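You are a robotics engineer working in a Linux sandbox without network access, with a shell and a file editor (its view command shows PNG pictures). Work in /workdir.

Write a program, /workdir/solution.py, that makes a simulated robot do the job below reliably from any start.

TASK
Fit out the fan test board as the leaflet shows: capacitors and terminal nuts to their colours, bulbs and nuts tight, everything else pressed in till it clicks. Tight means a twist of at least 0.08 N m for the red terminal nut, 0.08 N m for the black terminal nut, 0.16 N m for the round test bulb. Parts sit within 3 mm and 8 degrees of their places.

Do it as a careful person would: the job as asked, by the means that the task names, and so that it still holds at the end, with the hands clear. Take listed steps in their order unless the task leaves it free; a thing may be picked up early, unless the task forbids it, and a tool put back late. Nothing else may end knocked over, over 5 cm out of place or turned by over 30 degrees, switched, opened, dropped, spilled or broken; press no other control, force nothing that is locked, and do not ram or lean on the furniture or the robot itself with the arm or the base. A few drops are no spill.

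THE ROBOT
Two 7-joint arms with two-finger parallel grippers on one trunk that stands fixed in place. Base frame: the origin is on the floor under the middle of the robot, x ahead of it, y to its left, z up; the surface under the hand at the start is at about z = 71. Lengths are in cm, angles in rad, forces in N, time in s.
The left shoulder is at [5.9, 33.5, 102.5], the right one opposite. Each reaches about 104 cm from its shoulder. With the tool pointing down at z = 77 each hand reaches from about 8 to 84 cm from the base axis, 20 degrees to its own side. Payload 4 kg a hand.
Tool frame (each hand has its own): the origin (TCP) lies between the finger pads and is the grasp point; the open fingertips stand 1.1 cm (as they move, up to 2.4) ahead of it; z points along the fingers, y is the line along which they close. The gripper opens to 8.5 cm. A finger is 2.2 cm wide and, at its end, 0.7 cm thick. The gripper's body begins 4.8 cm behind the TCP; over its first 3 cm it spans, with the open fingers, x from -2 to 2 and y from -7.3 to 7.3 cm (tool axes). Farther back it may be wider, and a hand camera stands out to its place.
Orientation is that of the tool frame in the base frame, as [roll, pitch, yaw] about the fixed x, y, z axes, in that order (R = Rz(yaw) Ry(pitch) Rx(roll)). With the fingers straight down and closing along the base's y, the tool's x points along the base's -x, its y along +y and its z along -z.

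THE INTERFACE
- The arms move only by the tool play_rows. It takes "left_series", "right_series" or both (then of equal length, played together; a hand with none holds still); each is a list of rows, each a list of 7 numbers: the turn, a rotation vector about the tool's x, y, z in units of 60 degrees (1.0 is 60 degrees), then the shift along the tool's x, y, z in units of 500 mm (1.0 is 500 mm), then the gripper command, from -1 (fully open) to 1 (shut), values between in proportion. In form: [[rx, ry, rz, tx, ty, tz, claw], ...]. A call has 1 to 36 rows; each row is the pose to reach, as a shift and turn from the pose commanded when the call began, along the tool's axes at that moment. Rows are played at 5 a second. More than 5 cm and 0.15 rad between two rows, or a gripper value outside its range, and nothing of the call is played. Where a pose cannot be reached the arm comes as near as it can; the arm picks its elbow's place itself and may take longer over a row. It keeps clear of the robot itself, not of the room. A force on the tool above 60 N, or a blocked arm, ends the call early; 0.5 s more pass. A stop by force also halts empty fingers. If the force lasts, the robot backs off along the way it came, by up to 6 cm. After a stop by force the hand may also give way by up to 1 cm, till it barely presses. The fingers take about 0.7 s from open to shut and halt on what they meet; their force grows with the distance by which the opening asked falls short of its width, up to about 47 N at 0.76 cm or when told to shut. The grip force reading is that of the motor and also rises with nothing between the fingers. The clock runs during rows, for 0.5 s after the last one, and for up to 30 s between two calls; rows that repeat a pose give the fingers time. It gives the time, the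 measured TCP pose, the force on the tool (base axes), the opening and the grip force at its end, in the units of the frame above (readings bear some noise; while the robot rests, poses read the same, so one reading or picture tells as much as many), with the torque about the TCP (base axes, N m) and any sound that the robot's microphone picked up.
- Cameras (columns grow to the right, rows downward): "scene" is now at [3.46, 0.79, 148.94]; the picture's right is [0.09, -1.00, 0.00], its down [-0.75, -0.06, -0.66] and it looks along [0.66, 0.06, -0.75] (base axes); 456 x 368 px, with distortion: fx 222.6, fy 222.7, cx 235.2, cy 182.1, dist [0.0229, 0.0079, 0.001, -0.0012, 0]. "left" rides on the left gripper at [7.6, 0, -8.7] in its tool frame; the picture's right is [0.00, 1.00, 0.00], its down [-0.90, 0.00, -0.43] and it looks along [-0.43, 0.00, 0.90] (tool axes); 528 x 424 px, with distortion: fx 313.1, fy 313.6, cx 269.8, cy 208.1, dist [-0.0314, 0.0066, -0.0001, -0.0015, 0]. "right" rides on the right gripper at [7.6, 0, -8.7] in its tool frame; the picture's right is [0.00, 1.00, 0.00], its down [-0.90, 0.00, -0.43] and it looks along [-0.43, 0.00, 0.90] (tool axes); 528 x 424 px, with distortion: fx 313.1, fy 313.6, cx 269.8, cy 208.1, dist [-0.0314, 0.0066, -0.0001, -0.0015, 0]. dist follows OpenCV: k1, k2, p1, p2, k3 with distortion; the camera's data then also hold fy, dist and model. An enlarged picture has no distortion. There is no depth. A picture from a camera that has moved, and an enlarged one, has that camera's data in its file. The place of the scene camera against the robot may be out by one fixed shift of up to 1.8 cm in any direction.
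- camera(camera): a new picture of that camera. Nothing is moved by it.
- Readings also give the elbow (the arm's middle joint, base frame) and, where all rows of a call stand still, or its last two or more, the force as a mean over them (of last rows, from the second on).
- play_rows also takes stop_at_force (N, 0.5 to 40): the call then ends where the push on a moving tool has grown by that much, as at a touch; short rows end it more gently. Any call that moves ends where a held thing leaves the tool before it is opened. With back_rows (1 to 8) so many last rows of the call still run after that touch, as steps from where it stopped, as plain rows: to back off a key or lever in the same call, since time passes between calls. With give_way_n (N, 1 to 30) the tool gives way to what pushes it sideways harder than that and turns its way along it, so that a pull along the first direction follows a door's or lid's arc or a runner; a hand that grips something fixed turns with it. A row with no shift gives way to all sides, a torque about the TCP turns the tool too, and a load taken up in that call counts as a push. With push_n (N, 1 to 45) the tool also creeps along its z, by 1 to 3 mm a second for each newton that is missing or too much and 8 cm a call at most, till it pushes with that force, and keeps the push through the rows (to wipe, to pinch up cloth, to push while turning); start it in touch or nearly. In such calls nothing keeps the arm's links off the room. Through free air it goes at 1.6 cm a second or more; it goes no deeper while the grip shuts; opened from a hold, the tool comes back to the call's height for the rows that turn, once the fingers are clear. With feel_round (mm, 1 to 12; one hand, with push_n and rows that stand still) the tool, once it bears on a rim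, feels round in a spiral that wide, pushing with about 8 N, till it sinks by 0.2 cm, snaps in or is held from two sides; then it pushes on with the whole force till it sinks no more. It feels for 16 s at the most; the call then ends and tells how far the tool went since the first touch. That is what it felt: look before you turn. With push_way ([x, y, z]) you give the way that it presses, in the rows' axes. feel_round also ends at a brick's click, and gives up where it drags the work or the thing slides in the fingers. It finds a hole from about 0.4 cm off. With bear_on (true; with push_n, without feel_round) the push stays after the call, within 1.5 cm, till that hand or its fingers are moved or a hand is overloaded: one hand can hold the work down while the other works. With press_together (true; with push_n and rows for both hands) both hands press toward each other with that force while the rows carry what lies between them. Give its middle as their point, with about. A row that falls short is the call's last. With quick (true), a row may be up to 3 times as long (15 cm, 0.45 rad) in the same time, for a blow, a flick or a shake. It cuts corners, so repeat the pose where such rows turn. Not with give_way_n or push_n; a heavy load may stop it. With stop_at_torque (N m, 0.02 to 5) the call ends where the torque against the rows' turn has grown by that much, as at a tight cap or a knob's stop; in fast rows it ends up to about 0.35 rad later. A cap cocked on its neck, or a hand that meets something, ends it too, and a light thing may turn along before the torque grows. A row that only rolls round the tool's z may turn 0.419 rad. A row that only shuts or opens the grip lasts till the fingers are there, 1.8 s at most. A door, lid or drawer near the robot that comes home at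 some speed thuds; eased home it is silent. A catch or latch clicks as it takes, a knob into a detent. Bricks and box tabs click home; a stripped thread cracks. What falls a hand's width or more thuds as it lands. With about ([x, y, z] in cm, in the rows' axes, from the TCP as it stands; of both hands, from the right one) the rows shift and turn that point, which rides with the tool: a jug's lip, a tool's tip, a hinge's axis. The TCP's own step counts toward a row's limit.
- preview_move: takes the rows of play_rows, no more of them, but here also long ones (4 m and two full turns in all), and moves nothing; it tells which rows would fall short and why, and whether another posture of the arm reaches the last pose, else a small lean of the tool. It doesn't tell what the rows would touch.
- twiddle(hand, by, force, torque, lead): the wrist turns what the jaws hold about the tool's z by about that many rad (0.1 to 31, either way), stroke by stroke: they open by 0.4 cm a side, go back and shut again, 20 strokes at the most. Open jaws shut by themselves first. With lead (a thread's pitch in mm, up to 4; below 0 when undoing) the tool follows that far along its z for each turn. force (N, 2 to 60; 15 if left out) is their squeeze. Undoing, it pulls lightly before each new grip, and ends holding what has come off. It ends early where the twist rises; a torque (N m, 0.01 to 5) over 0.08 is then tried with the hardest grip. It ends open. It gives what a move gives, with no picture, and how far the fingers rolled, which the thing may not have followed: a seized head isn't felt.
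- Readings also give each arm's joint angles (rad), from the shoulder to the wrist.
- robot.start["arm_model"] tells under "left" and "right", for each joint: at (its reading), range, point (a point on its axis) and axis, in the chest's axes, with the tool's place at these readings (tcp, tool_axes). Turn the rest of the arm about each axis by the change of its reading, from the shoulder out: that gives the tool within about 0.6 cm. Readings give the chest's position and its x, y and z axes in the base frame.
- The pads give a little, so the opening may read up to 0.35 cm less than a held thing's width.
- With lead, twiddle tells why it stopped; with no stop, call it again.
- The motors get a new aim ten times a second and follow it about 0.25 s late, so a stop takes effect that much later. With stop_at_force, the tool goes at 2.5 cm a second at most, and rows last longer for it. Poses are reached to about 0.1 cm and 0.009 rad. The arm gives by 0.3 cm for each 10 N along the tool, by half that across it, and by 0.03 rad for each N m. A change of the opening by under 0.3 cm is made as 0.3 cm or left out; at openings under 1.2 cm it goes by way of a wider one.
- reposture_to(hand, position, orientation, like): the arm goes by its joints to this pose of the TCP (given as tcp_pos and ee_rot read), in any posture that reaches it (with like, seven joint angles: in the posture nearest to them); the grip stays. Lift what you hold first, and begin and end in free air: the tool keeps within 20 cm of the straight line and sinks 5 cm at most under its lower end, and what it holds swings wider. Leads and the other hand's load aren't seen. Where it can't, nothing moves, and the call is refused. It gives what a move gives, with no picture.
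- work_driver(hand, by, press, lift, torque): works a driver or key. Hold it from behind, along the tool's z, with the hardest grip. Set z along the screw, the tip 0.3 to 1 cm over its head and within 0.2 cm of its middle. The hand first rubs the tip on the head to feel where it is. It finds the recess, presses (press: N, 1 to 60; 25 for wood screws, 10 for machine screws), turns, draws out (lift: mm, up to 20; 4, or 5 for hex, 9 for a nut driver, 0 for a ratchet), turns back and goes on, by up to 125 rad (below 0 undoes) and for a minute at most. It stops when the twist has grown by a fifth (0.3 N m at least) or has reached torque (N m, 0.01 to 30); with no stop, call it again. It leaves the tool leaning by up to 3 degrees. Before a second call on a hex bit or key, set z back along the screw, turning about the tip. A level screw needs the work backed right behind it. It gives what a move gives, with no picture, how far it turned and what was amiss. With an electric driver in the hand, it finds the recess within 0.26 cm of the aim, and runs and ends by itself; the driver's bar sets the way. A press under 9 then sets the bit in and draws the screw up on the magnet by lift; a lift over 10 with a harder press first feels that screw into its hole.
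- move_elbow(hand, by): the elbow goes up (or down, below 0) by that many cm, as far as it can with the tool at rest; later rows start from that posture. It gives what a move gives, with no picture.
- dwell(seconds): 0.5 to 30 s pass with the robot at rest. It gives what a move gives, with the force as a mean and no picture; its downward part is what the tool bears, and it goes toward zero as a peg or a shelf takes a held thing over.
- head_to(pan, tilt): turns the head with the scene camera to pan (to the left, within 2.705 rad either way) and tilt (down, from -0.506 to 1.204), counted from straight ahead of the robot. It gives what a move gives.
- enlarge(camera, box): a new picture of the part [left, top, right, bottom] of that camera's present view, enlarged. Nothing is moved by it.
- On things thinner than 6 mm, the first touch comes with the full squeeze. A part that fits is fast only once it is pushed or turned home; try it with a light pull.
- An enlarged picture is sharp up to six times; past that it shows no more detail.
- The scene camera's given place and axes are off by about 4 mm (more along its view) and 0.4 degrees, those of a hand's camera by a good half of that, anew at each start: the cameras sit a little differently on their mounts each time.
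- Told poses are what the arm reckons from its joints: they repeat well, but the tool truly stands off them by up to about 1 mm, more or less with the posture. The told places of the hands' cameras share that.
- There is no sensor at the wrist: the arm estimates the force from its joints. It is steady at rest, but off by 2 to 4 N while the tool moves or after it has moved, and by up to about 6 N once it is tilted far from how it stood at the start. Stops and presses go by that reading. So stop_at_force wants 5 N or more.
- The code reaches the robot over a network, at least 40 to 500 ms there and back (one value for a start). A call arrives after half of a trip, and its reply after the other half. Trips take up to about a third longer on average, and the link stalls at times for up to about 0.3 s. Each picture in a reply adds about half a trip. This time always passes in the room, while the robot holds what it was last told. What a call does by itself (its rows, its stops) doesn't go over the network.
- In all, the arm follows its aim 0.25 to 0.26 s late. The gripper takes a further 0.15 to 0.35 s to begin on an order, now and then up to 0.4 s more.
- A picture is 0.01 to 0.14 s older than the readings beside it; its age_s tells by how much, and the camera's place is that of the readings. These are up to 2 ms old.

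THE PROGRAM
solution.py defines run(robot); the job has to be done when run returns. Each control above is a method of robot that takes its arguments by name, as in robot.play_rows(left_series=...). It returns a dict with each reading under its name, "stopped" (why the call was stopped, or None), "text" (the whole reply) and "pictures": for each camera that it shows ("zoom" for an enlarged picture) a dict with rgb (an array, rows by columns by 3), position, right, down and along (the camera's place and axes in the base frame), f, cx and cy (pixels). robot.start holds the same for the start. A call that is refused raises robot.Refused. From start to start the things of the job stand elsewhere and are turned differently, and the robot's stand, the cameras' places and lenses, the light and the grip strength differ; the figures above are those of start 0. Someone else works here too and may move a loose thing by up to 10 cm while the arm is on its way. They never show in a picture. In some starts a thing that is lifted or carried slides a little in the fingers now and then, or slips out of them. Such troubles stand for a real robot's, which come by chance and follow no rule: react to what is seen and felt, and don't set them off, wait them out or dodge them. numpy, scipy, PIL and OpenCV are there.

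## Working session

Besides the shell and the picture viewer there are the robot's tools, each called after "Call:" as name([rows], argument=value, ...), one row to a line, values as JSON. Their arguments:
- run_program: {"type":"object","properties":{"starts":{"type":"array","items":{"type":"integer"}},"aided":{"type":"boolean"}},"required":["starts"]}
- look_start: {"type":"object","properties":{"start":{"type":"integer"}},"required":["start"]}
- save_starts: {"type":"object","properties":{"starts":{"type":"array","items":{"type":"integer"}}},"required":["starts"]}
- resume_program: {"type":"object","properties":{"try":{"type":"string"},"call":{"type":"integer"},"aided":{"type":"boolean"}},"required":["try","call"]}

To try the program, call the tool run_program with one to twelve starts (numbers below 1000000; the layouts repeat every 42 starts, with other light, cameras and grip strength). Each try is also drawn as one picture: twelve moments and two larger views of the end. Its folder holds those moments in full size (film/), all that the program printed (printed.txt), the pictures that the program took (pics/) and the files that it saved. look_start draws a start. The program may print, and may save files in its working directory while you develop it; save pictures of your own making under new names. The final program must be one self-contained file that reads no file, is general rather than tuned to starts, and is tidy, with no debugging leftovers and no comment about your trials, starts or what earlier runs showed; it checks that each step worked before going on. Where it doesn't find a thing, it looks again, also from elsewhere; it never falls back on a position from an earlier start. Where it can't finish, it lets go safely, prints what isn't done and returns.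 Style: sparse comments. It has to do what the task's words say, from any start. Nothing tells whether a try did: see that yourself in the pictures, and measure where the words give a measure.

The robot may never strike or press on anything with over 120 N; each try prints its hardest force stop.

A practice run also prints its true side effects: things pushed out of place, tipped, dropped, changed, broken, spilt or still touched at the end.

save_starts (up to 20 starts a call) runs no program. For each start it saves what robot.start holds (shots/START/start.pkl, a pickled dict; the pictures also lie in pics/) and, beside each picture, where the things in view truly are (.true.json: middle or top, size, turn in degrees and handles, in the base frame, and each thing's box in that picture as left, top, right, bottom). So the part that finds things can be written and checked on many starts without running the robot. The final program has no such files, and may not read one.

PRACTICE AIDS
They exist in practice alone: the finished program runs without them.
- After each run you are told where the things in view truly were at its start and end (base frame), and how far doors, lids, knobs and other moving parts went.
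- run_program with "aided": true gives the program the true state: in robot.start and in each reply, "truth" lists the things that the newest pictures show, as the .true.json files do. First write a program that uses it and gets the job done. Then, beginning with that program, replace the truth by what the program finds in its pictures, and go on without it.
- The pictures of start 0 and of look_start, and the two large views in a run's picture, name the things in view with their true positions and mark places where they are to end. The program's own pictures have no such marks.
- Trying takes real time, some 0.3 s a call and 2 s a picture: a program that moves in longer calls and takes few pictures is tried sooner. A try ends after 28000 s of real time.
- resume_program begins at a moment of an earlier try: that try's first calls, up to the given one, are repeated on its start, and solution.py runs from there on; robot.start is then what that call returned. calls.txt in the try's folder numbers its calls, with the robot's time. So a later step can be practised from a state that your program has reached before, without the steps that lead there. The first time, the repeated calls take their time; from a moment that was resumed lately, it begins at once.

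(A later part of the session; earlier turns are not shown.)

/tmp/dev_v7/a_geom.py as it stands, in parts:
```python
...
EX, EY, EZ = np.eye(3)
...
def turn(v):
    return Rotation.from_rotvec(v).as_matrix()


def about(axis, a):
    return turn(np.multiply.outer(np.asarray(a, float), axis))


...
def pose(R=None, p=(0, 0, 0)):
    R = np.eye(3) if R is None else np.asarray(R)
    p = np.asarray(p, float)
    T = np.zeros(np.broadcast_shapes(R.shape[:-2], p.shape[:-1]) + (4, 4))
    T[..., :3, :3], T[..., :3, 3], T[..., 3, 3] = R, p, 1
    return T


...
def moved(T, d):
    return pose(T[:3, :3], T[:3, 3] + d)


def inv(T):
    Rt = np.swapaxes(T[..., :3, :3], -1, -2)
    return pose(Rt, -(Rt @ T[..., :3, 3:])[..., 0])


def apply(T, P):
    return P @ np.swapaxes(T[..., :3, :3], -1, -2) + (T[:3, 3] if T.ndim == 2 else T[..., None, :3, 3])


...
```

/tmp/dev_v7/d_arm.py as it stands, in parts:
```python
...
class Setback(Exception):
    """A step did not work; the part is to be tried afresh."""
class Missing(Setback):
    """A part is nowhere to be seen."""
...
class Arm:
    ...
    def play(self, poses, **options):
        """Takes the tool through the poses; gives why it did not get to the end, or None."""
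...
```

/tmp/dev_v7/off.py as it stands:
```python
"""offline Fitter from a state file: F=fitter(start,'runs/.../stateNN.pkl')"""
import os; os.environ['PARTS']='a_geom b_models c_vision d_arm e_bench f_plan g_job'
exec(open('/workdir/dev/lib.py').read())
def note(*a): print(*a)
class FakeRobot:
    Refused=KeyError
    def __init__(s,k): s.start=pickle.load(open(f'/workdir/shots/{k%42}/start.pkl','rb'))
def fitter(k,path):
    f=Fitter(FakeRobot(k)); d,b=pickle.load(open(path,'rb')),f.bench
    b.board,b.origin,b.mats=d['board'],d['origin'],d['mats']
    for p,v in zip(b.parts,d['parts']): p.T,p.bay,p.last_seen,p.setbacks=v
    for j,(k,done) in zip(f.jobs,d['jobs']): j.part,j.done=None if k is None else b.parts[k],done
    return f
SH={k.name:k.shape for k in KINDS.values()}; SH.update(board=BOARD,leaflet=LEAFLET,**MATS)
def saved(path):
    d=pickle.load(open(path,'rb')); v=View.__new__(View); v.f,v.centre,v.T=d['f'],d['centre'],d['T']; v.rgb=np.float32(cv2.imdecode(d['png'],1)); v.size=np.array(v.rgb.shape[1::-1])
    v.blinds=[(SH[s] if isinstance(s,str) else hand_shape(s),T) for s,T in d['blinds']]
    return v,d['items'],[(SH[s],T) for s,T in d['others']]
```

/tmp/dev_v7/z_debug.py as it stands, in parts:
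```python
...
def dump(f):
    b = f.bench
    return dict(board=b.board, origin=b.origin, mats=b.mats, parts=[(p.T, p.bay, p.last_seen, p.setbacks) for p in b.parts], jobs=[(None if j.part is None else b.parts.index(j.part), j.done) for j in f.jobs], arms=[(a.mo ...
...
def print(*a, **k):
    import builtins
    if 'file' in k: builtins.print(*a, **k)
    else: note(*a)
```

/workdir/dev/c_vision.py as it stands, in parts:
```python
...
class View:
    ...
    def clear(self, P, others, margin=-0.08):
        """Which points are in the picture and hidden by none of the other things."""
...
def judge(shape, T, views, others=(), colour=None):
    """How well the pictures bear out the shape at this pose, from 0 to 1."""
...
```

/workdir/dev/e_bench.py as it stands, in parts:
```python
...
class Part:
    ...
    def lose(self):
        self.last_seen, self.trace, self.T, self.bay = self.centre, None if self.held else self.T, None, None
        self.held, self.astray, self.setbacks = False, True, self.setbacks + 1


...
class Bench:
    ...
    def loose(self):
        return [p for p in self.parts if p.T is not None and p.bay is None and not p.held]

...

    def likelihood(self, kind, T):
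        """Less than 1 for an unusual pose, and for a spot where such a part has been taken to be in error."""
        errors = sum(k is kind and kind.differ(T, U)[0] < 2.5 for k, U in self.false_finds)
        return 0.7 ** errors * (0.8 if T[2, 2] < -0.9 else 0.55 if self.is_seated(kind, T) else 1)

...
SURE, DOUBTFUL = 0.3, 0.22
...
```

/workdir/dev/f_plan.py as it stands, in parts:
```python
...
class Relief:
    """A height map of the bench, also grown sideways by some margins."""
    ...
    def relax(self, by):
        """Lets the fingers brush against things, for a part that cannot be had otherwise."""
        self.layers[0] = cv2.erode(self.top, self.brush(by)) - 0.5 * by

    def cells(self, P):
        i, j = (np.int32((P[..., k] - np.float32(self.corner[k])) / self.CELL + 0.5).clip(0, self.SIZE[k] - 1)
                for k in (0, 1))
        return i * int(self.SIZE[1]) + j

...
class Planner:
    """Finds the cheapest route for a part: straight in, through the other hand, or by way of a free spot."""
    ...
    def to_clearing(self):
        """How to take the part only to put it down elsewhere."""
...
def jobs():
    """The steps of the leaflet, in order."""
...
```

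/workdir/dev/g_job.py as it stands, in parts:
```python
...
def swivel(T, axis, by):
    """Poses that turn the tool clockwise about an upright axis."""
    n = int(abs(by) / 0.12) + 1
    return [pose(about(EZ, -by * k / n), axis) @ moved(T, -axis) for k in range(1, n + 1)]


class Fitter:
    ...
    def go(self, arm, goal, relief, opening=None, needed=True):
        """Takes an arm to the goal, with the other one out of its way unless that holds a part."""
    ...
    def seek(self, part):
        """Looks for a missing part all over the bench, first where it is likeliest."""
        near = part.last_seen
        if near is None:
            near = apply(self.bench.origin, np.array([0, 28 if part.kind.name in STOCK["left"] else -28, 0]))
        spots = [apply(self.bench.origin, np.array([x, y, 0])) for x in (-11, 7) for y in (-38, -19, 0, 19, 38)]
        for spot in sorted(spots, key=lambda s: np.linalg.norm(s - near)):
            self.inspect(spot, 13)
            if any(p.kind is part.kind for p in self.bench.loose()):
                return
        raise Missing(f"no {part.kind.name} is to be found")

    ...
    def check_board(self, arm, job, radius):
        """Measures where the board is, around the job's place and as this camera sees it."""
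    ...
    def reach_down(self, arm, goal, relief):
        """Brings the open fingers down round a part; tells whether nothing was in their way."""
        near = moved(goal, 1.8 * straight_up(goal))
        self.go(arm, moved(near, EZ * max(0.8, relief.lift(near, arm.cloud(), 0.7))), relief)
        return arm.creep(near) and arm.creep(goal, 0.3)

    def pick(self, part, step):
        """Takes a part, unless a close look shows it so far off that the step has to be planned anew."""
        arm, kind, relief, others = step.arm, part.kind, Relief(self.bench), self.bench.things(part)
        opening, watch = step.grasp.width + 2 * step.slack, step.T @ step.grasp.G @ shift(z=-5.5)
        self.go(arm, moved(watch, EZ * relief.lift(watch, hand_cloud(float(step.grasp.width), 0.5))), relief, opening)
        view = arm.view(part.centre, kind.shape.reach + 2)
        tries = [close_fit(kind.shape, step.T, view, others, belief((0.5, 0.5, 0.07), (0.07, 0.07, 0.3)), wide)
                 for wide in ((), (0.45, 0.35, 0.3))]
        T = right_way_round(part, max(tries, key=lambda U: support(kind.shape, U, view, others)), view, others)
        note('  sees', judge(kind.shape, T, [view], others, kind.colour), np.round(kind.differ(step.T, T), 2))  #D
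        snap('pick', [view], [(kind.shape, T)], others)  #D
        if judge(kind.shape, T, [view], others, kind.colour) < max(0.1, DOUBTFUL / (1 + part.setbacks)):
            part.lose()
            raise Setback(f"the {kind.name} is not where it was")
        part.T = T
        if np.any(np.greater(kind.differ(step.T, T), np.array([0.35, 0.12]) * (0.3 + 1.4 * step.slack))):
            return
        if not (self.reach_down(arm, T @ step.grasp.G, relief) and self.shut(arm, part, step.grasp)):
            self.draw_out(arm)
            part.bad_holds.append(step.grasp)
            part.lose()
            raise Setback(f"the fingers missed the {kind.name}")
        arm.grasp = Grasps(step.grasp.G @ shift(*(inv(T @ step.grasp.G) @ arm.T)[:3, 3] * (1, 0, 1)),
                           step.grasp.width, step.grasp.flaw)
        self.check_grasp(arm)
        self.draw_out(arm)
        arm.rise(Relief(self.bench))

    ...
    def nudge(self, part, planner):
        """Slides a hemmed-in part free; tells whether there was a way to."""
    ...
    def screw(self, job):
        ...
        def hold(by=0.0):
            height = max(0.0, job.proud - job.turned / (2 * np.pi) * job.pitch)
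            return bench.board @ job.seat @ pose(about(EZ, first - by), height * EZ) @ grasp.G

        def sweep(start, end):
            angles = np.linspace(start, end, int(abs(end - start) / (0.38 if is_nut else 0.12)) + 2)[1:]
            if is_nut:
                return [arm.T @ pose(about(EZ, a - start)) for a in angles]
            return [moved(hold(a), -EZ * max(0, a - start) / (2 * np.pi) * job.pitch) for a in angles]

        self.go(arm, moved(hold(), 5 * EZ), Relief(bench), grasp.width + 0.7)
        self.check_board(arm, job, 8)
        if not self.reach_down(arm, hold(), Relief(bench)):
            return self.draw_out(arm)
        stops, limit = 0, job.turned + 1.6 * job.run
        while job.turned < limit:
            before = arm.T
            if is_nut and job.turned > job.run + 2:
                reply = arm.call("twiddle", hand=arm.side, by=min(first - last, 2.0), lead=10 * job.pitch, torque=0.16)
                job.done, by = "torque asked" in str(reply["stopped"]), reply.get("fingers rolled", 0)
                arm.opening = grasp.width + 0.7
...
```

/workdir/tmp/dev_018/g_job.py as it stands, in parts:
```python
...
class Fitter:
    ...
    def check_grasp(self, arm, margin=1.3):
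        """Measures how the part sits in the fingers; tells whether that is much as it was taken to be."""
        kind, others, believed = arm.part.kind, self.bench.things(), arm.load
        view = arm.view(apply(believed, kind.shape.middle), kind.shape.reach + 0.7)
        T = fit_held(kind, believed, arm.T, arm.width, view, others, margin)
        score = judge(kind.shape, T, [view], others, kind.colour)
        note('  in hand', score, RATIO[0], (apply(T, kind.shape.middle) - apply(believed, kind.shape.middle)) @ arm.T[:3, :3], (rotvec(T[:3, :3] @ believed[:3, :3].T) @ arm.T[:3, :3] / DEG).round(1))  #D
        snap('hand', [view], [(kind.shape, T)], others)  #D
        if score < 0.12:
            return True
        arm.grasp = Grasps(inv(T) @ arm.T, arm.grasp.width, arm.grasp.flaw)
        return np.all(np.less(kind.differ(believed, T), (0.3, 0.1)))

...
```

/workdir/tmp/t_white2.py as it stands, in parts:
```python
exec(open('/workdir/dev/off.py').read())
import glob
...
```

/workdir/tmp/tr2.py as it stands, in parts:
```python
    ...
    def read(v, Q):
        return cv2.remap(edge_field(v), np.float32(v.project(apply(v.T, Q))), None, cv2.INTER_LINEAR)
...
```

```bash
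cd /workdir && python3 - <<'E'
def sub(path, old, new):
    s=open(path).read(); assert s.count(old)==1, (path, old, s.count(old))
    open(path,'w').write(s.replace(old,new))
sub('dev/g_job.py','''        if judge(kind.shape, T, [view], others, kind.colour) < max(0.1, DOUBTFUL / (1 + part.setbacks)):
            part.lose()
            raise''','''        score = judge(kind.shape, T, [view], others, kind.colour)
        if score < max(0.1, DOUBTFUL / (1 + part.setbacks)):
            self.bench.miss(part, score)
            raise''')
sub('dev/g_job.py','''            part.bad_holds.append(step.grasp)
            part.lose()
            raise Setback(f"the fingers missed''','''            part.bad_holds.append(step.grasp)
            self.bench.miss(part, score)
            raise Setback(f"the fingers missed''')
sub('dev/e_bench.py','''    def likelihood(self''','''    def miss(self, part, score):
        """Gives up a part that was not to be had; if it also looked wrong close up, that is held against the spot."""
        if score < DOUBTFUL and part.setbacks:
            self.false_finds.append((part.kind, part.T))
        part.lose()

    def likelihood(self''')
sub('dev/g_job.py','''        raise Missing(f"no''','''        self.bench.false_finds.clear()
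        raise Missing(f"no''')

# F: come to the first hold by way of the stroke's middle, so that the wrist is wound the right way
sub('dev/g_job.py','''        self.go(arm, moved(hold(), 5 * EZ), Relief(bench), grasp.width + 0.7)
        self.check_board(arm, job, 8)
        if not self.reach_down(arm, hold(), Relief(bench)):''','''        self.go(arm, moved(hold((first - last) / 2), 5 * EZ), Relief(bench), grasp.width + 0.7)
        arm.play(swivel(arm.T, (bench.board @ job.seat)[:3, 3], (last - first) / 2))  # winds the wrist the right way
        self.check_board(arm, job, 8)
        if not self.reach_down(arm, hold(), Relief(bench)):''')
E
cat > tmp/t_land.py <<'E'
"""how often the planner has no way to take a part that lies in an awkward place"""
exec(open('/workdir/dev/off.py').read())
def note(*a): pass
rng=np.random.default_rng(int(sys.argv[1])); N=int(sys.argv[2]); zone=sys.argv[3]; names=sys.argv[4].split(',')
def drop(f,kind,relief,zone):
    """a pose at rest: lowest potential among small tilts about a random rest at a random spot"""
    b=f.bench; P=np.vstack([kind.shape.points,kind.shape.skin[:,:3]])-kind.shape.middle
    side=rng.choice([-1,1])
    xy={'gap':(rng.uniform(-10,6),side*rng.uniform(16.6,18.6)),'wall':(rng.uniform(-13.5,-11.7),rng.uniform(-15,15)),'plate':(rng.uniform(-10,10),rng.uniform(-15,15)),'mat':(rng.uniform(-16,6),rng.uniform(19,42))}[zone]
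    c=apply(b.board,np.array([*xy,0.])); R=about(EZ,rng.uniform(0,7))@kind.rests[rng.integers(len(kind.rests))]
    def h(R,c):
        X=P@R.T+c; return (relief.top.take(relief.cells(X))-X[:,2]).max()+c[2]
    best=h(R,c)
    for s in np.repeat([1,0.6,0.3,0.15,0.08],250):
        R2=turn(rng.normal(0,0.25*s,3))@R; c2=c+np.r_[rng.normal(0,0.25*s,2),0]; z=h(R2,c2)
        if z<best-0.003: best,R,c=z,R2,c2
    c[2]=best; return pose(R,c-R@kind.shape.middle)
out=[]
for name in names:
    for n in range(N):
        k=int(rng.choice([20,21,22,23,24,25,27,29,30,31])); j=[i for i,job in enumerate(jobs()) if job.kind.name==name][-1]
        f=fitter(k,f'runs/023_start{k}/dbg/state{j:02d}.pkl'); job=f.jobs[j]; part=next(p for p in f.bench.loose() if p.kind is job.kind)
        part.T=drop(f,part.kind,Relief(f.bench,part),zone); T0=part.T; story=[]; t=time.time()
        for rounds in range(4):
            pl=Planner(f.arms,f.bench,part,job); c=pl.to_clearing()
            if c.action: story.append(f'take {c.cost:.1f}'); break
            arm,start,way=pl.nudge()
            if arm is not None: story.append(f'nudge {np.linalg.norm(way):.1f}'); part.T=moved(part.T,way*max(0,1-0.6/np.linalg.norm(way))); continue
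            pl.relief.relax(0.3); c=pl.to_clearing(); story.append(f'relaxed {c.cost:.1f}'); break
        ok=story[-1].startswith('take'); out.append((name,len(story)==1 and ok,ok,story[-1].startswith('relaxed') and 'inf' not in story[-1]))
        if len(story)>1 or not ok:
            U=inv(f.bench.board)@T0; print('  ',k,name,apply(U,part.shape.middle).round(1),'z',U[:3,2].round(2),'x',U[:3,0].round(2),story,round(time.time()-t),flush=True)
            pickle.dump((k,j,T0),open(f'tmp/land_{zone}_{name.split()[-1]}_{n}.pkl','wb'))
for name in names:
    a=np.array([o[1:] for o in out if o[0]==name]); print(zone,name,'direct',a[:,0].sum(),'after nudges',a[:,1].sum(),'relaxed',a[:,2].sum(),'of',len(a))
E
(timeout 560 python3 tmp/t_land.py 1 8 gap "rocker,regulator,knob,lens,green capacitor" > tmp/o1.txt 2>&1 &) ; timeout 560 python3 tmp/t_land.py 2 8 gap "fuse,link,black nut,bulb" > tmp/o2.txt 2>&1; sleep 10; cat tmp/o1.txt tmp/o2.txt
```

```text
   21 lens [  4.8 -16.9  -3.7] z [0.98 0.18 0.  ] x [-0.16  0.89 -0.42] ['relaxed inf'] 0
   29 lens [ -2.1 -17.   -3.7] z [ 0.99 -0.17  0.  ] x [0.02 0.11 0.99] ['relaxed inf'] 0
   21 lens [-6.1 16.9 -3.7] z [ 0.95  0.3  -0.  ] x [-0.3   0.95 -0.05] ['relaxed inf'] 0
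   29 lens [  5.1 -17.   -3.7] z [ 1.   -0.03 -0.  ] x [0.02 0.48 0.88] ['nudge 1.2', 'nudge 1.2', 'nudge 1.2', 'nudge 1.2'] 2
   23 lens [  4.8 -16.9  -3.7] z [ 0.99 -0.14  0.  ] x [ 0.14  0.99 -0.05] ['relaxed inf'] 0
   31 lens [ -3.8 -16.8  -3.7] z [1.   0.   0.01] x [ 0.    0.65 -0.76] ['relaxed 7.3'] 0
gap rocker direct 8 after nudges 8 relaxed 0 of 8
gap regulator direct 8 after nudges 8 relaxed 0 of 8
gap knob direct 8 after nudges 8 relaxed 0 of 8
gap lens direct 2 after nudges 2 relaxed 1 of 8
gap green capacitor direct 8 after nudges 8 relaxed 0 of 8
   25 fuse [ 0.9 18.3 -2.9] z [-0.68 -0.54  0.5 ] x [ 0.61 -0.8  -0.03] ['nudge 1.2', 'nudge 1.2', 'nudge 1.2', 'nudge 1.2'] 2
   23 link [-3.4 17.6 -3.3] z [0.84 0.31 0.44] x [ 0.49 -0.79 -0.37] ['nudge 1.2', 'nudge 1.2', 'nudge 1.2', 'nudge 1.2'] 1
   31 link [-12.2  16.5  -3.8] z [-0.86 -0.51  0.  ] x [-0.51  0.86  0.  ] ['relaxed 3.8'] 0
   31 link [-10.1 -17.7  -3.2] z [ 0.88 -0.34  0.33] x [ 0.42  0.88 -0.22] ['nudge 1.2', 'nudge 1.2', 'nudge 1.2', 'nudge 1.2'] 2
   30 link [ -8.7 -17.6  -3.3] z [0.9  0.   0.44] x [ 0.16  0.93 -0.33] ['nudge 1.2', 'nudge 1.2', 'nudge 1.2', 'nudge 1.2'] 2
   31 link [ -7.1 -17.7  -3.2] z [ 1. -0. -0.] x [ 0.    0.99 -0.14] ['nudge 1.2', 'nudge 1.2', 'nudge 1.2', 'nudge 1.2'] 2
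   31 link [-5.6 17.8 -3.6] z [-0.09  0.89  0.45] x [0.99 0.11 0.  ] ['nudge 1.2', 'nudge 1.2', 'nudge 1.2', 'nudge 1.2'] 1
   24 link [  2.3 -17.7  -3.2] z [-0.9  -0.39  0.19] x [ 0.42 -0.9   0.16] ['nudge 1.2', 'nudge 1.2', 'nudge 1.2', 'nudge 1.2'] 1
   23 black nut [ -1.9 -17.5  -3.2] z [0.03 0.31 0.95] x [ 0.29 -0.91  0.29] ['nudge 1.2', 'nudge 1.2', 'nudge 1.2', 'nudge 1.2'] 3
   21 black nut [  4.1 -17.3  -2.9] z [-0.11  0.88 -0.46] x [-0.99 -0.13 -0.  ] ['nudge 1.2', 'nudge 1.2', 'nudge 1.2', 'nudge 1.2'] 3
   31 bulb [-2.2 18.2 -2.3] z [-0.95  0.06  0.3 ] x [ 0.01 -0.97  0.23] ['nudge 1.2', 'nudge 1.2', 'nudge 1.2', 'nudge 1.2'] 2
   23 bulb [ -1.2 -18.2  -2.1] z [-0.91 -0.32  0.25] x [ 0.06 -0.72 -0.69] ['nudge 1.2', 'nudge 1.2', 'nudge 1.2', 'nudge 1.2'] 2
gap fuse direct 7 after nudges 7 relaxed 0 of 8
gap link direct 1 after nudges 1 relaxed 1 of 8
gap black nut direct 6 after nudges 6 relaxed 0 of 8
gap bulb direct 6 after nudges 6 relaxed 0 of 8
```

```bash
cd /workdir && (for z in wall mat; do timeout 270 python3 tmp/t_land.py 3 8 $z "rocker,regulator,knob,lens,green capacitor,fuse,link,black nut,bulb"; done > tmp/o1.txt 2>&1 &) ; timeout 550 python3 tmp/t_land.py 4 12 plate "rocker,regulator,knob,lens,green capacitor,fuse,link,black nut,bulb" > tmp/o2.txt 2>&1; sleep 15; cut -c1-150 tmp/o1.txt tmp/o2.txt
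```

```text
   27 knob [-12.6 -10.   -3.3] z [ 0.69 -0.72 -0.05] x [0.7  0.64 0.33] ['nudge 1.2', 'nudge 1.2', 'nudge 1.2', 'nudge 1.2'] 6
   22 green capacitor [-14.   11.9  -3.3] z [-0.86 -0.5   0.  ] x [ 0.46 -0.8  -0.39] ['relaxed 4.3'] 1
   24 fuse [-13.3  -3.6  -3.5] z [ 0.75 -0.66  0.  ] x [0.66 0.75 0.  ] ['nudge 3.4', 'take 1.6'] 1
   29 fuse [-13.3  -4.3  -3.5] z [ 0.63 -0.78  0.  ] x [0.78 0.63 0.  ] ['nudge 3.4', 'take 8.5'] 1
   25 link [-12.4  -8.7  -2.9] z [-0.39  0.92 -0.  ] x [-0. -0. -1.] ['nudge 1.2', 'nudge 1.2', 'nudge 1.2', 'nudge 1.2'] 2
   22 link [-13.   -6.7  -3.8] z [ 0.22 -0.97  0.  ] x [0.97 0.22 0.  ] ['nudge 3.4', 'take 9.2'] 1
   23 link [-13.2  10.4  -3.8] z [-0.88 -0.48  0.  ] x [ 0.48 -0.88 -0.  ] ['nudge 2.2', 'take 2.6'] 0
   30 link [-13.1  -8.2  -3.8] z [-0.27 -0.96  0.  ] x [-0.96  0.27  0.  ] ['nudge 3.4', 'take 9.2'] 1
   29 link [-13.4   6.3  -3.8] z [0.96 0.29 0.01] x [-0.29  0.96 -0.  ] ['nudge 1.2', 'take 2.6'] 1
   31 bulb [-13.8  12.6  -2.6] z [-0.18 -0.96  0.21] x [ 0.98 -0.18  0.03] ['nudge 2.2', 'take 3.4'] 1
   22 bulb [-13.3   0.   -2.6] z [-0.09  0.97  0.2 ] x [-0.89  0.01 -0.46] ['nudge 1.2', 'nudge 1.2', 'nudge 1.2', 'nudge 1.2'] 2
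   24 bulb [-13.6   0.4  -2.6] z [-0.24  0.95  0.2 ] x [-0.74 -0.32  0.6 ] ['nudge 3.4', 'nudge 1.2', 'nudge 1.2', 'nudge 1.2'] 3
wall rocker direct 8 after nudges 8 relaxed 0 of 8
wall regulator direct 8 after nudges 8 relaxed 0 of 8
wall knob direct 7 after nudges 7 relaxed 0 of 8
wall lens direct 8 after nudges 8 relaxed 0 of 8
wall green capacitor direct 7 after nudges 7 relaxed 1 of 8
wall fuse direct 6 after nudges 8 relaxed 0 of 8
wall link direct 3 after nudges 7 relaxed 0 of 8
wall black nut direct 8 after nudges 8 relaxed 0 of 8
wall bulb direct 5 after nudges 6 relaxed 0 of 8
   29 knob [-4.2 29.3 -3. ] z [-0. -0. -1.] x [-0.68  0.73 -0.  ] ['nudge 1.2', 'relaxed 2.3'] 1
   27 lens [-4.2 34.2 -3. ] z [0.73 0.68 0.  ] x [-0.68  0.73 -0.05] ['relaxed 6.0'] 0
   21 green capacitor [ 3.2 31.8 -2.7] z [-0.88 -0.47 -0.  ] x [-0.47  0.88 -0.01] ['nudge 2.2', 'take 2.7'] 1
   21 fuse [ 7.  40.8 -3.1] z [ 0.43 -0.69  0.59] x [-0.9  -0.38  0.2 ] ['nudge 1.2', 'nudge 1.2', 'nudge 1.2', 'nudge 2.2'] 1
   24 link [ 3.3 33.9 -3.2] z [-0.93 -0.36  0.  ] x [ 0.36 -0.93  0.  ] ['nudge 2.2', 'nudge 3.4', 'take 2.6'] 1
   25 link [ 5.4 31.6 -2.2] z [-0. -0. -1.] x [-0.73  0.69 -0.  ] ['nudge 1.2', 'nudge 2.2', 'take 0.4'] 1
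   23 link [-9.1 24.7 -3.2] z [-0.89 -0.45  0.  ] x [ 0.45 -0.89 -0.  ] ['relaxed 1.9'] 0
   30 link [-4.5 34.2 -3.2] z [ 0.86 -0.51  0.01] x [-0.51 -0.86  0.  ] ['nudge 2.2', 'take 1.0'] 0
mat rocker direct 8 after nudges 8 relaxed 0 of 8
mat regulator direct 8 after nudges 8 relaxed 0 of 8
mat knob direct 7 after nudges 7 relaxed 1 of 8
mat lens direct 7 after nudges 7 relaxed 1 of 8
mat green capacitor direct 7 after nudges 8 relaxed 0 of 8
mat fuse direct 7 after nudges 7 relaxed 0 of 8
mat link direct 4 after nudges 7 relaxed 1 of 8
mat black nut direct 8 after nudges 8 relaxed 0 of 8
mat bulb direct 8 after nudges 8 relaxed 0 of 8
   24 rocker [4.  9.3 1.1] z [ 0.69  0.73 -0.01] x [ 0.73 -0.69  0.  ] ['nudge 2.2', 'take 0.8'] 1
   29 knob [ 9.4 -1.9  1.3] z [-0.49  0.87 -0.04] x [-0.66 -0.4  -0.64] ['nudge 1.2', 'relaxed 4.4'] 1
   21 lens [  1.5 -11.3   0.8] z [ 0.99 -0.16  0.  ] x [-0.11 -0.68 -0.73] ['nudge 1.2', 'nudge 1.2', 'relaxed inf'] 1
   27 lens [5.4 9.3 0.8] z [ 0.48 -0.88  0.01] x [0.82 0.45 0.34] ['relaxed 6.5'] 0
   21 lens [-8.1 10.9  0.8] z [ 1.    0.02 -0.  ] x [-0.02  0.69 -0.73] ['relaxed 7.8'] 1
   23 lens [ 9.8 -2.7  0.8] z [ 0.65 -0.76 -0.  ] x [ 0.76  0.65 -0.06] ['nudge 2.2', 'take 2.7'] 1
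   23 green capacitor [  4.4 -12.2   1.2] z [0.24 0.97 0.  ] x [-0.97  0.24 -0.01] ['nudge 1.2', 'take 5.3'] 1
   21 fuse [ 9.  -2.3  2.3] z [0.9  0.27 0.34] x [-0.32 -0.1   0.94] ['relaxed 3.4'] 0
   21 fuse [1.9 6.9 1.1] z [-0.65 -0.68 -0.33] x [ 0.72 -0.69  0.  ] ['nudge 1.2', 'relaxed 3.1'] 1
   20 fuse [ 3.1 -7.2  1.5] z [0.06 0.51 0.86] x [ 0.99 -0.13  0.  ] ['relaxed inf'] 0
   24 fuse [3.2 8.1 1. ] z [ 0.73 -0.69 -0.  ] x [-0.69 -0.73  0.  ] ['nudge 3.4', 'nudge 1.2', 'nudge 1.2', 'take 2.9'] 1
   30 fuse [ 4.4 -8.1  1. ] z [-0.96  0.29 -0.  ] x [ 0.29  0.96 -0.  ] ['nudge 1.2', 'nudge 1.2', 'nudge 1.2', 'nudge 1.2'] 1
   30 fuse [14.4 12.8 -3.5] z [0.34 0.94 0.  ] x [-0.94  0.34 -0.  ] ['nudge 3.4', 'take 2.7'] 0
   25 fuse [13.9  8.  -3.5] z [-0.37 -0.93  0.  ] x [ 0.93 -0.37 -0.  ] ['nudge 1.2', 'nudge 1.2', 'nudge 1.2', 'nudge 1.2'] 1
   24 link [ 10.4 -11.2   0.7] z [0.71 0.7  0.  ] x [ 0.7  -0.71 -0.  ] ['nudge 2.2', 'take 3.5'] 1
   27 link [-7.7 17.3 -2.7] z [ 0. -0. -1.] x [ 0.96 -0.3   0.  ] ['nudge 1.2', 'nudge 3.4', 'nudge 1.2', 'take 1.3'] 2
   29 link [  4.3 -11.    0.7] z [-0.87  0.49  0.01] x [-0.49 -0.87  0.  ] ['nudge 1.2', 'nudge 1.2', 'nudge 1.2', 'nudge 1.2'] 1
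   30 link [-0.9 -6.6  1.5] z [0.83 0.33 0.45] x [-0.56  0.44  0.7 ] ['nudge 1.2', 'relaxed inf'] 1
   24 link [ 3.8 -1.   0.7] z [ 0.09 -1.    0.01] x [ 1.    0.09 -0.  ] ['nudge 1.2', 'take 9.2'] 0
   30 link [-1.8  6.8  0.7] z [-0.75  0.66  0.01] x [ 0.66  0.75 -0.  ] ['relaxed inf'] 0
   21 black nut [ 4.8 -6.5  1.2] z [ 0.55 -0.83 -0.  ] x [0.83 0.55 0.  ] ['nudge 1.2', 'relaxed 5.3'] 1
   31 black nut [ 3.4 13.2  1.2] z [0.7  0.71 0.  ] x [-0.71  0.7   0.  ] ['nudge 3.4', 'take 0.9'] 1
   30 black nut [8.7 1.9 0.8] z [0. 0. 1.] x [-0.82  0.58  0.  ] ['relaxed 3.4'] 0
   24 black nut [ 1.9 -6.7  1.2] z [0.01 1.   0.  ] x [-0.63  0.    0.77] ['nudge 1.2', 'relaxed 1.6'] 1
   27 black nut [-5.2 -3.   1.2] z [-0.15 -0.99 -0.  ] x [ 0.94 -0.15 -0.32] ['nudge 1.2', 'take 3.3'] 1
   27 bulb [-4.3 -8.7  1.9] z [0.22 0.95 0.2 ] x [-0.98  0.21  0.06] ['relaxed 2.6'] 1
   30 bulb [3.7 0.1 1.9] z [0.13 0.97 0.2 ] x [-0.58 -0.09  0.81] ['relaxed 3.9'] 0
   29 bulb [ -4.3 -12.2   1.9] z [0.16 0.97 0.2 ] x [-0.1   0.22 -0.97] ['nudge 1.2', 'nudge 1.2', 'nudge 2.2', 'take 1.4'] 1
   31 bulb [-13.2   1.8  -2.6] z [-0.13 -0.97  0.21] x [-0.35  0.24  0.9 ] ['nudge 1.2', 'nudge 1.2', 'nudge 1.2', 'nudge 1.2'] 2
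plate rocker direct 11 after nudges 12 relaxed 0 of 12
plate regulator direct 12 after nudges 12 relaxed 0 of 12
plate knob direct 11 after nudges 11 relaxed 1 of 12
plate lens direct 8 after nudges 9 relaxed 2 of 12
plate green capacitor direct 11 after nudges 12 relaxed 0 of 12
plate fuse direct 5 after nudges 7 relaxed 2 of 12
plate link direct 6 after nudges 9 relaxed 0 of 12
plate black nut direct 7 after nudges 9 relaxed 3 of 12
plate bulb direct 8 after nudges 9 relaxed 2 of 12
```

```bash
cd /workdir && sed -n 95,279p dev/a_geom.py
```

```text
    return pose(A[:3, :3] @ turn(rotvec(A[:3, :3].T @ B[:3, :3]) * t), A[:3, 3] + (B[:3, 3] - A[:3, 3]) * t)


def spaced(length, step, least=1):
    n = max(least, int(round(length / step + 0.013)))
    return (np.arange(n) + 0.5) / n


# ---------------------------------------------------------------- shapes

class Shape:
    """A rigid thing made of convex pieces, with the edges and the coloured skin that a camera sees of it."""

    def __init__(self, step=0.22):
        self.step = step
        self.hulls, self.corners, self.edge_rows, self.limb_rows, self.skin_rows = [], [], [], [], []
        self.globe = None

    def _hull(self, V):
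        planes = ConvexHull(V).equations
        self.hulls.append(planes[np.unique(planes.round(4), axis=0, return_index=True)[1]])
        self.corners.append(np.asarray(V))

    def _edges(self, P, T, n1, n2, colour, radius=0.0, flat=False):
        rows = np.zeros((len(P), 15))
        for k, v in enumerate((P, T, n1, n2)):
            rows[:, 3 * k:3 * k + 3] = v
        rows[:, 12:] = radius, flat, COLOURS.index(colour)
        self.edge_rows.append(rows)

    def _skin(self, P, n, colour, weight=1):
        rows = np.zeros((len(P), 8))
        rows[:, :3], rows[:, 3:6], rows[:, 6:] = P, n, (COLOURS.index(colour), weight)
        self.skin_rows.append(rows)

    def line(self, a, b, n1, n2, colour, radius=0.0, flat=False):
        a, b = np.asarray(a, float), np.asarray(b, float)
        t = spaced(np.linalg.norm(b - a), self.step)[:, None]
        self._edges(a + (b - a) * t, unit(b - a), n1, n2, colour, radius, flat)

    def block(self, size, centre, colour, radius=0.0, R=np.eye(3), edges=True):
        half, centre = np.array(size) / 2, np.asarray(centre, float)
        signs = np.array(list(itertools.product((-1, 1), repeat=3)))
        bevels = np.eye(3) if radius else [0]
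        self._hull(centre + np.concatenate([signs * (half - radius + radius * b) for b in bevels]) @ R.T)
        if not edges:
            return self
        core = R * (half - radius)
        for i, j, k in ((0, 1, 2), (1, 2, 0), (2, 0, 1)):
            for a, b in itertools.product((-1, 1), repeat=2):
                mid = centre + a * core[:, j] + b * core[:, k]
                self.line(mid - core[:, i], mid + core[:, i], a * R[:, j], b * R[:, k], colour, radius)
            u, v = (2 * spaced(size[m], 2.2 * self.step) - 1 for m in (j, k))
            patch = np.array([s * core[:, j] + t * core[:, k] for s in u for t in v])
            for a in (-1, 1):
                self._skin(centre + a * half[i] * R[:, i] + patch, a * R[:, i], colour)
        return self

    def _round(self, r, step):
        phi = 2 * np.pi * spaced(2 * np.pi * r, step, 8)
        return np.stack([np.cos(phi), np.sin(phi), 0 * phi], 1)

    def lathe(self, profile, colour, at=(0, 0), hull=True, bare=()):
        """A solid of revolution; the profile lists (radius, height) from the bottom up."""
        at = np.array([*at, 0.0])
        pts = np.array([(0, profile[0][1]), *profile, (0, profile[-1][1])], float)
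        d = np.diff(pts, axis=0)
        normals = unit(np.stack([d[:, 1], -d[:, 0]], 1))
        if hull:
            self._hull(np.concatenate([at + self._round(1, 0.39) * r + z * EZ for r, z in profile]))
        for k, (nr, nz) in enumerate(normals):
            length = np.linalg.norm(d[k])
            if k and pts[k, 0] > 0.1 and normals[k - 1] @ normals[k] < 0.9:
                e = self._round(pts[k, 0], self.step)
                self._edges(at + e * pts[k, 0] + pts[k, 1] * EZ, np.cross(EZ, e),
                            e * normals[k - 1, 0] + EZ * normals[k - 1, 1], e * nr + EZ * nz, colour)
            if length < 0.05:
                continue
            if nr > 0.05:
                for r, z in pts[k] + d[k] * spaced(length, self.step)[:, None]:
                    self.limb_rows += [[*at[:2], r, z, nr, nz, side, COLOURS.index(colour)] for side in (-1, 1)]
            if k not in bare and length > 0.25:
                for r, z in pts[k] + d[k] * spaced(length, 2.2 * self.step)[:, None]:
                    e = self._round(r, 2.2 * self.step)
                    self._skin(at + e * r + z * EZ, e * nr + EZ * nz, colour)
        return self

    def ball(self, r, z, colour):
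        k = np.arange(160) + 0.5
        up, phi = 1 - k / 80, k * np.pi * (3 - 5 ** 0.5)
        n = np.stack([np.sqrt(1 - up ** 2) * np.cos(phi), np.sqrt(1 - up ** 2) * np.sin(phi), up], 1)
        self._hull(n * r + z * EZ)
        self._skin(n * r + z * EZ, n, colour)
        self.globe = (r, z * EZ, COLOURS.index(colour))
        return self

    def disc(self, r, z, colour, at=(0, 0), up=1, weight=0, rim=True):
        """A round patch or the mouth of a hole on a level face; weight is how much its colour counts."""
        e, at = self._round(r, self.step), np.array([*at, z])
        if rim:
            self._edges(at + e * r, np.cross(up * EZ, e), up * EZ, up * EZ, colour, flat=True)
        if weight:
            self._skin(at + self._round(r / 2, self.step) * r / 2, up * EZ, colour, weight)
        return self

    def window(self, size, centre, colour, corner=0.0, grain=0.0):
        """A rectangular patch or the mouth of a slot on a level face; grain spaces its skin."""
        half = np.array([*size, 0.0]) / 2
        for out in (EX, EY, -EX, -EY):
            mid, along = centre + half * out, (half - corner) * np.cross(EZ, out)
            self.line(mid - along, mid + along, EZ, EZ, colour, flat=True)
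        if grain:
            patch = itertools.product(2 * spaced(size[0], grain) - 1, 2 * spaced(size[1], grain) - 1, [0])
            self._skin(centre + half * np.array(list(patch)), EZ, colour)
        return self

    def finish(self):
        def outside(P):
            return ~np.any([(P @ h[:, :3].T + h[:, 3]).max(1) < -0.01 for h in self.hulls], 0)

        def stack(rows, n):
            return np.vstack([np.zeros((0, n))] + [np.atleast_2d(r) for r in rows])

        e, s = stack(self.edge_rows, 15), stack(self.skin_rows, 8)
        self.edges = e[outside(e[:, :3] + unit(e[:, 6:9] + e[:, 9:12]) * (e[:, 12:13] + 0.05))]
        self.skin = s[outside(s[:, :3] + s[:, 3:6] * 0.05)]
        self.limbs = stack(self.limb_rows, 8)
        self.points = np.concatenate(self.corners)
        self.low, self.high = self.points.min(0), self.points.max(0)
        self.middle = (self.low + self.high) / 2
        self.reach = np.linalg.norm(self.points - self.middle, axis=1).max()
        self.centres = np.array([V.mean(0) for V in self.corners])
        self.radii = np.array([np.linalg.norm(V - V.mean(0), axis=1).max() for V in self.corners])
        return self

    def hides(self, P, eye, margin=0.03):
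        """Which points lie behind or inside the shape, seen from eye; a negative margin grows the shape."""
        hidden, ray, to = np.zeros(len(P), bool), eye - P, eye - self.centres
        near = (to ** 2).sum(1) - (unit(ray) @ to.T) ** 2 < (self.radii + abs(margin)) ** 2
        for k in np.nonzero(near.any(0))[0]:
            h, i = self.hulls[k], near[:, k]
            d, v = P[i] @ h[:, :3].T + h[:, 3] + margin, ray[i] @ h[:, :3].T
            t = -d / np.where(np.abs(v) < 1e-9, 1e-9, v)
            hidden[i] |= np.where(v < 0, t, 0).max(1).clip(0) < np.where(v >= 0, t, 1).min(1).clip(None, 1)
        return hidden

    def distance(self, P):
        return np.min([(P @ h[:, :3].T + h[:, 3]).max(-1) for h in self.hulls], 0)

    def contour(self, eye, every=1):
        """Per eye: edge points, their outward normals across the view, their role and their colour.

        The role is 0 for unseen, 1 for a crease, 2 for a mark and 3 for the outline."""
        eye = eye[..., None, :]
        e, m = self.edges[::every], self.limbs[(np.arange(len(self.limbs)) // 2) % every == 0]
        ray = unit(eye - e[:, :3])
        s1, s2 = (ray * e[:, 6:9]).sum(-1), (ray * e[:, 9:12]).sum(-1)
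        rim = (s1 > 0) != (s2 > 0)
        role = np.where(rim, 3, np.where(np.minimum(s1, s2) > 0.12, 1 + e[:, 13], 0))
        out = unit(np.where(rim, np.abs(s2), 1)[..., None] * e[:, 6:9]
                   + np.where(rim, np.abs(s1), 1)[..., None] * e[:, 9:12])
        across = np.cross(e[:, 3:6], ray)
        role = np.where((across ** 2).sum(-1) > 0.08, role, 0)
        across = unit(across) * np.where(((across * out).sum(-1) < 0) & (e[:, 13] == 0), -1, 1)[..., None]
        d = eye[..., :2] - m[:, :2]
        rho = np.linalg.norm(d, axis=-1) + 1e-9
        c = (m[:, 2] - m[:, 5] / m[:, 4] * (eye[..., 2] - m[:, 3])) / rho
        phi = np.arctan2(d[..., 1], d[..., 0]) + m[:, 6] * np.arccos(c.clip(-1, 1))
        cos, sin = np.cos(phi), np.sin(phi)
        limb = np.stack([m[:, 0] + m[:, 2] * cos, m[:, 1] + m[:, 2] * sin, m[:, 3] + 0 * cos], -1)
        normal = np.stack([m[:, 4] * cos, m[:, 4] * sin, m[:, 5] + 0 * cos], -1)
        found = [(e[:, :3] + out * e[:, 12:13], across, role, e[:, 14]),
                 (limb, normal, np.where(np.abs(c) < 0.995, 3, 0), m[:, 7])]
        if self.globe:
            r, centre, colour = self.globe
            ray, ring = unit(eye - centre), self._round(r, self.step * every)
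            side = unit(np.cross(ray, [0.013, 0.007, 1]))
            s = r / np.linalg.norm(eye - centre, axis=-1, keepdims=True)
            normal = (ring[:, :1] * side + ring[:, 1:2] * np.cross(ray, side)) * np.sqrt(1 - s * s) + ray * s
            limb = centre + r * normal
            found.append((limb, normal, np.where(normal[..., 2] > -0.75, 3, 0), np.full(len(ring), colour)))
        P, M, role, colour = zip(*found)
        return (np.concatenate(P, -2), np.concatenate(M, -2),
                np.concatenate(role, -1).astype(int), np.concatenate(colour).astype(int))
```

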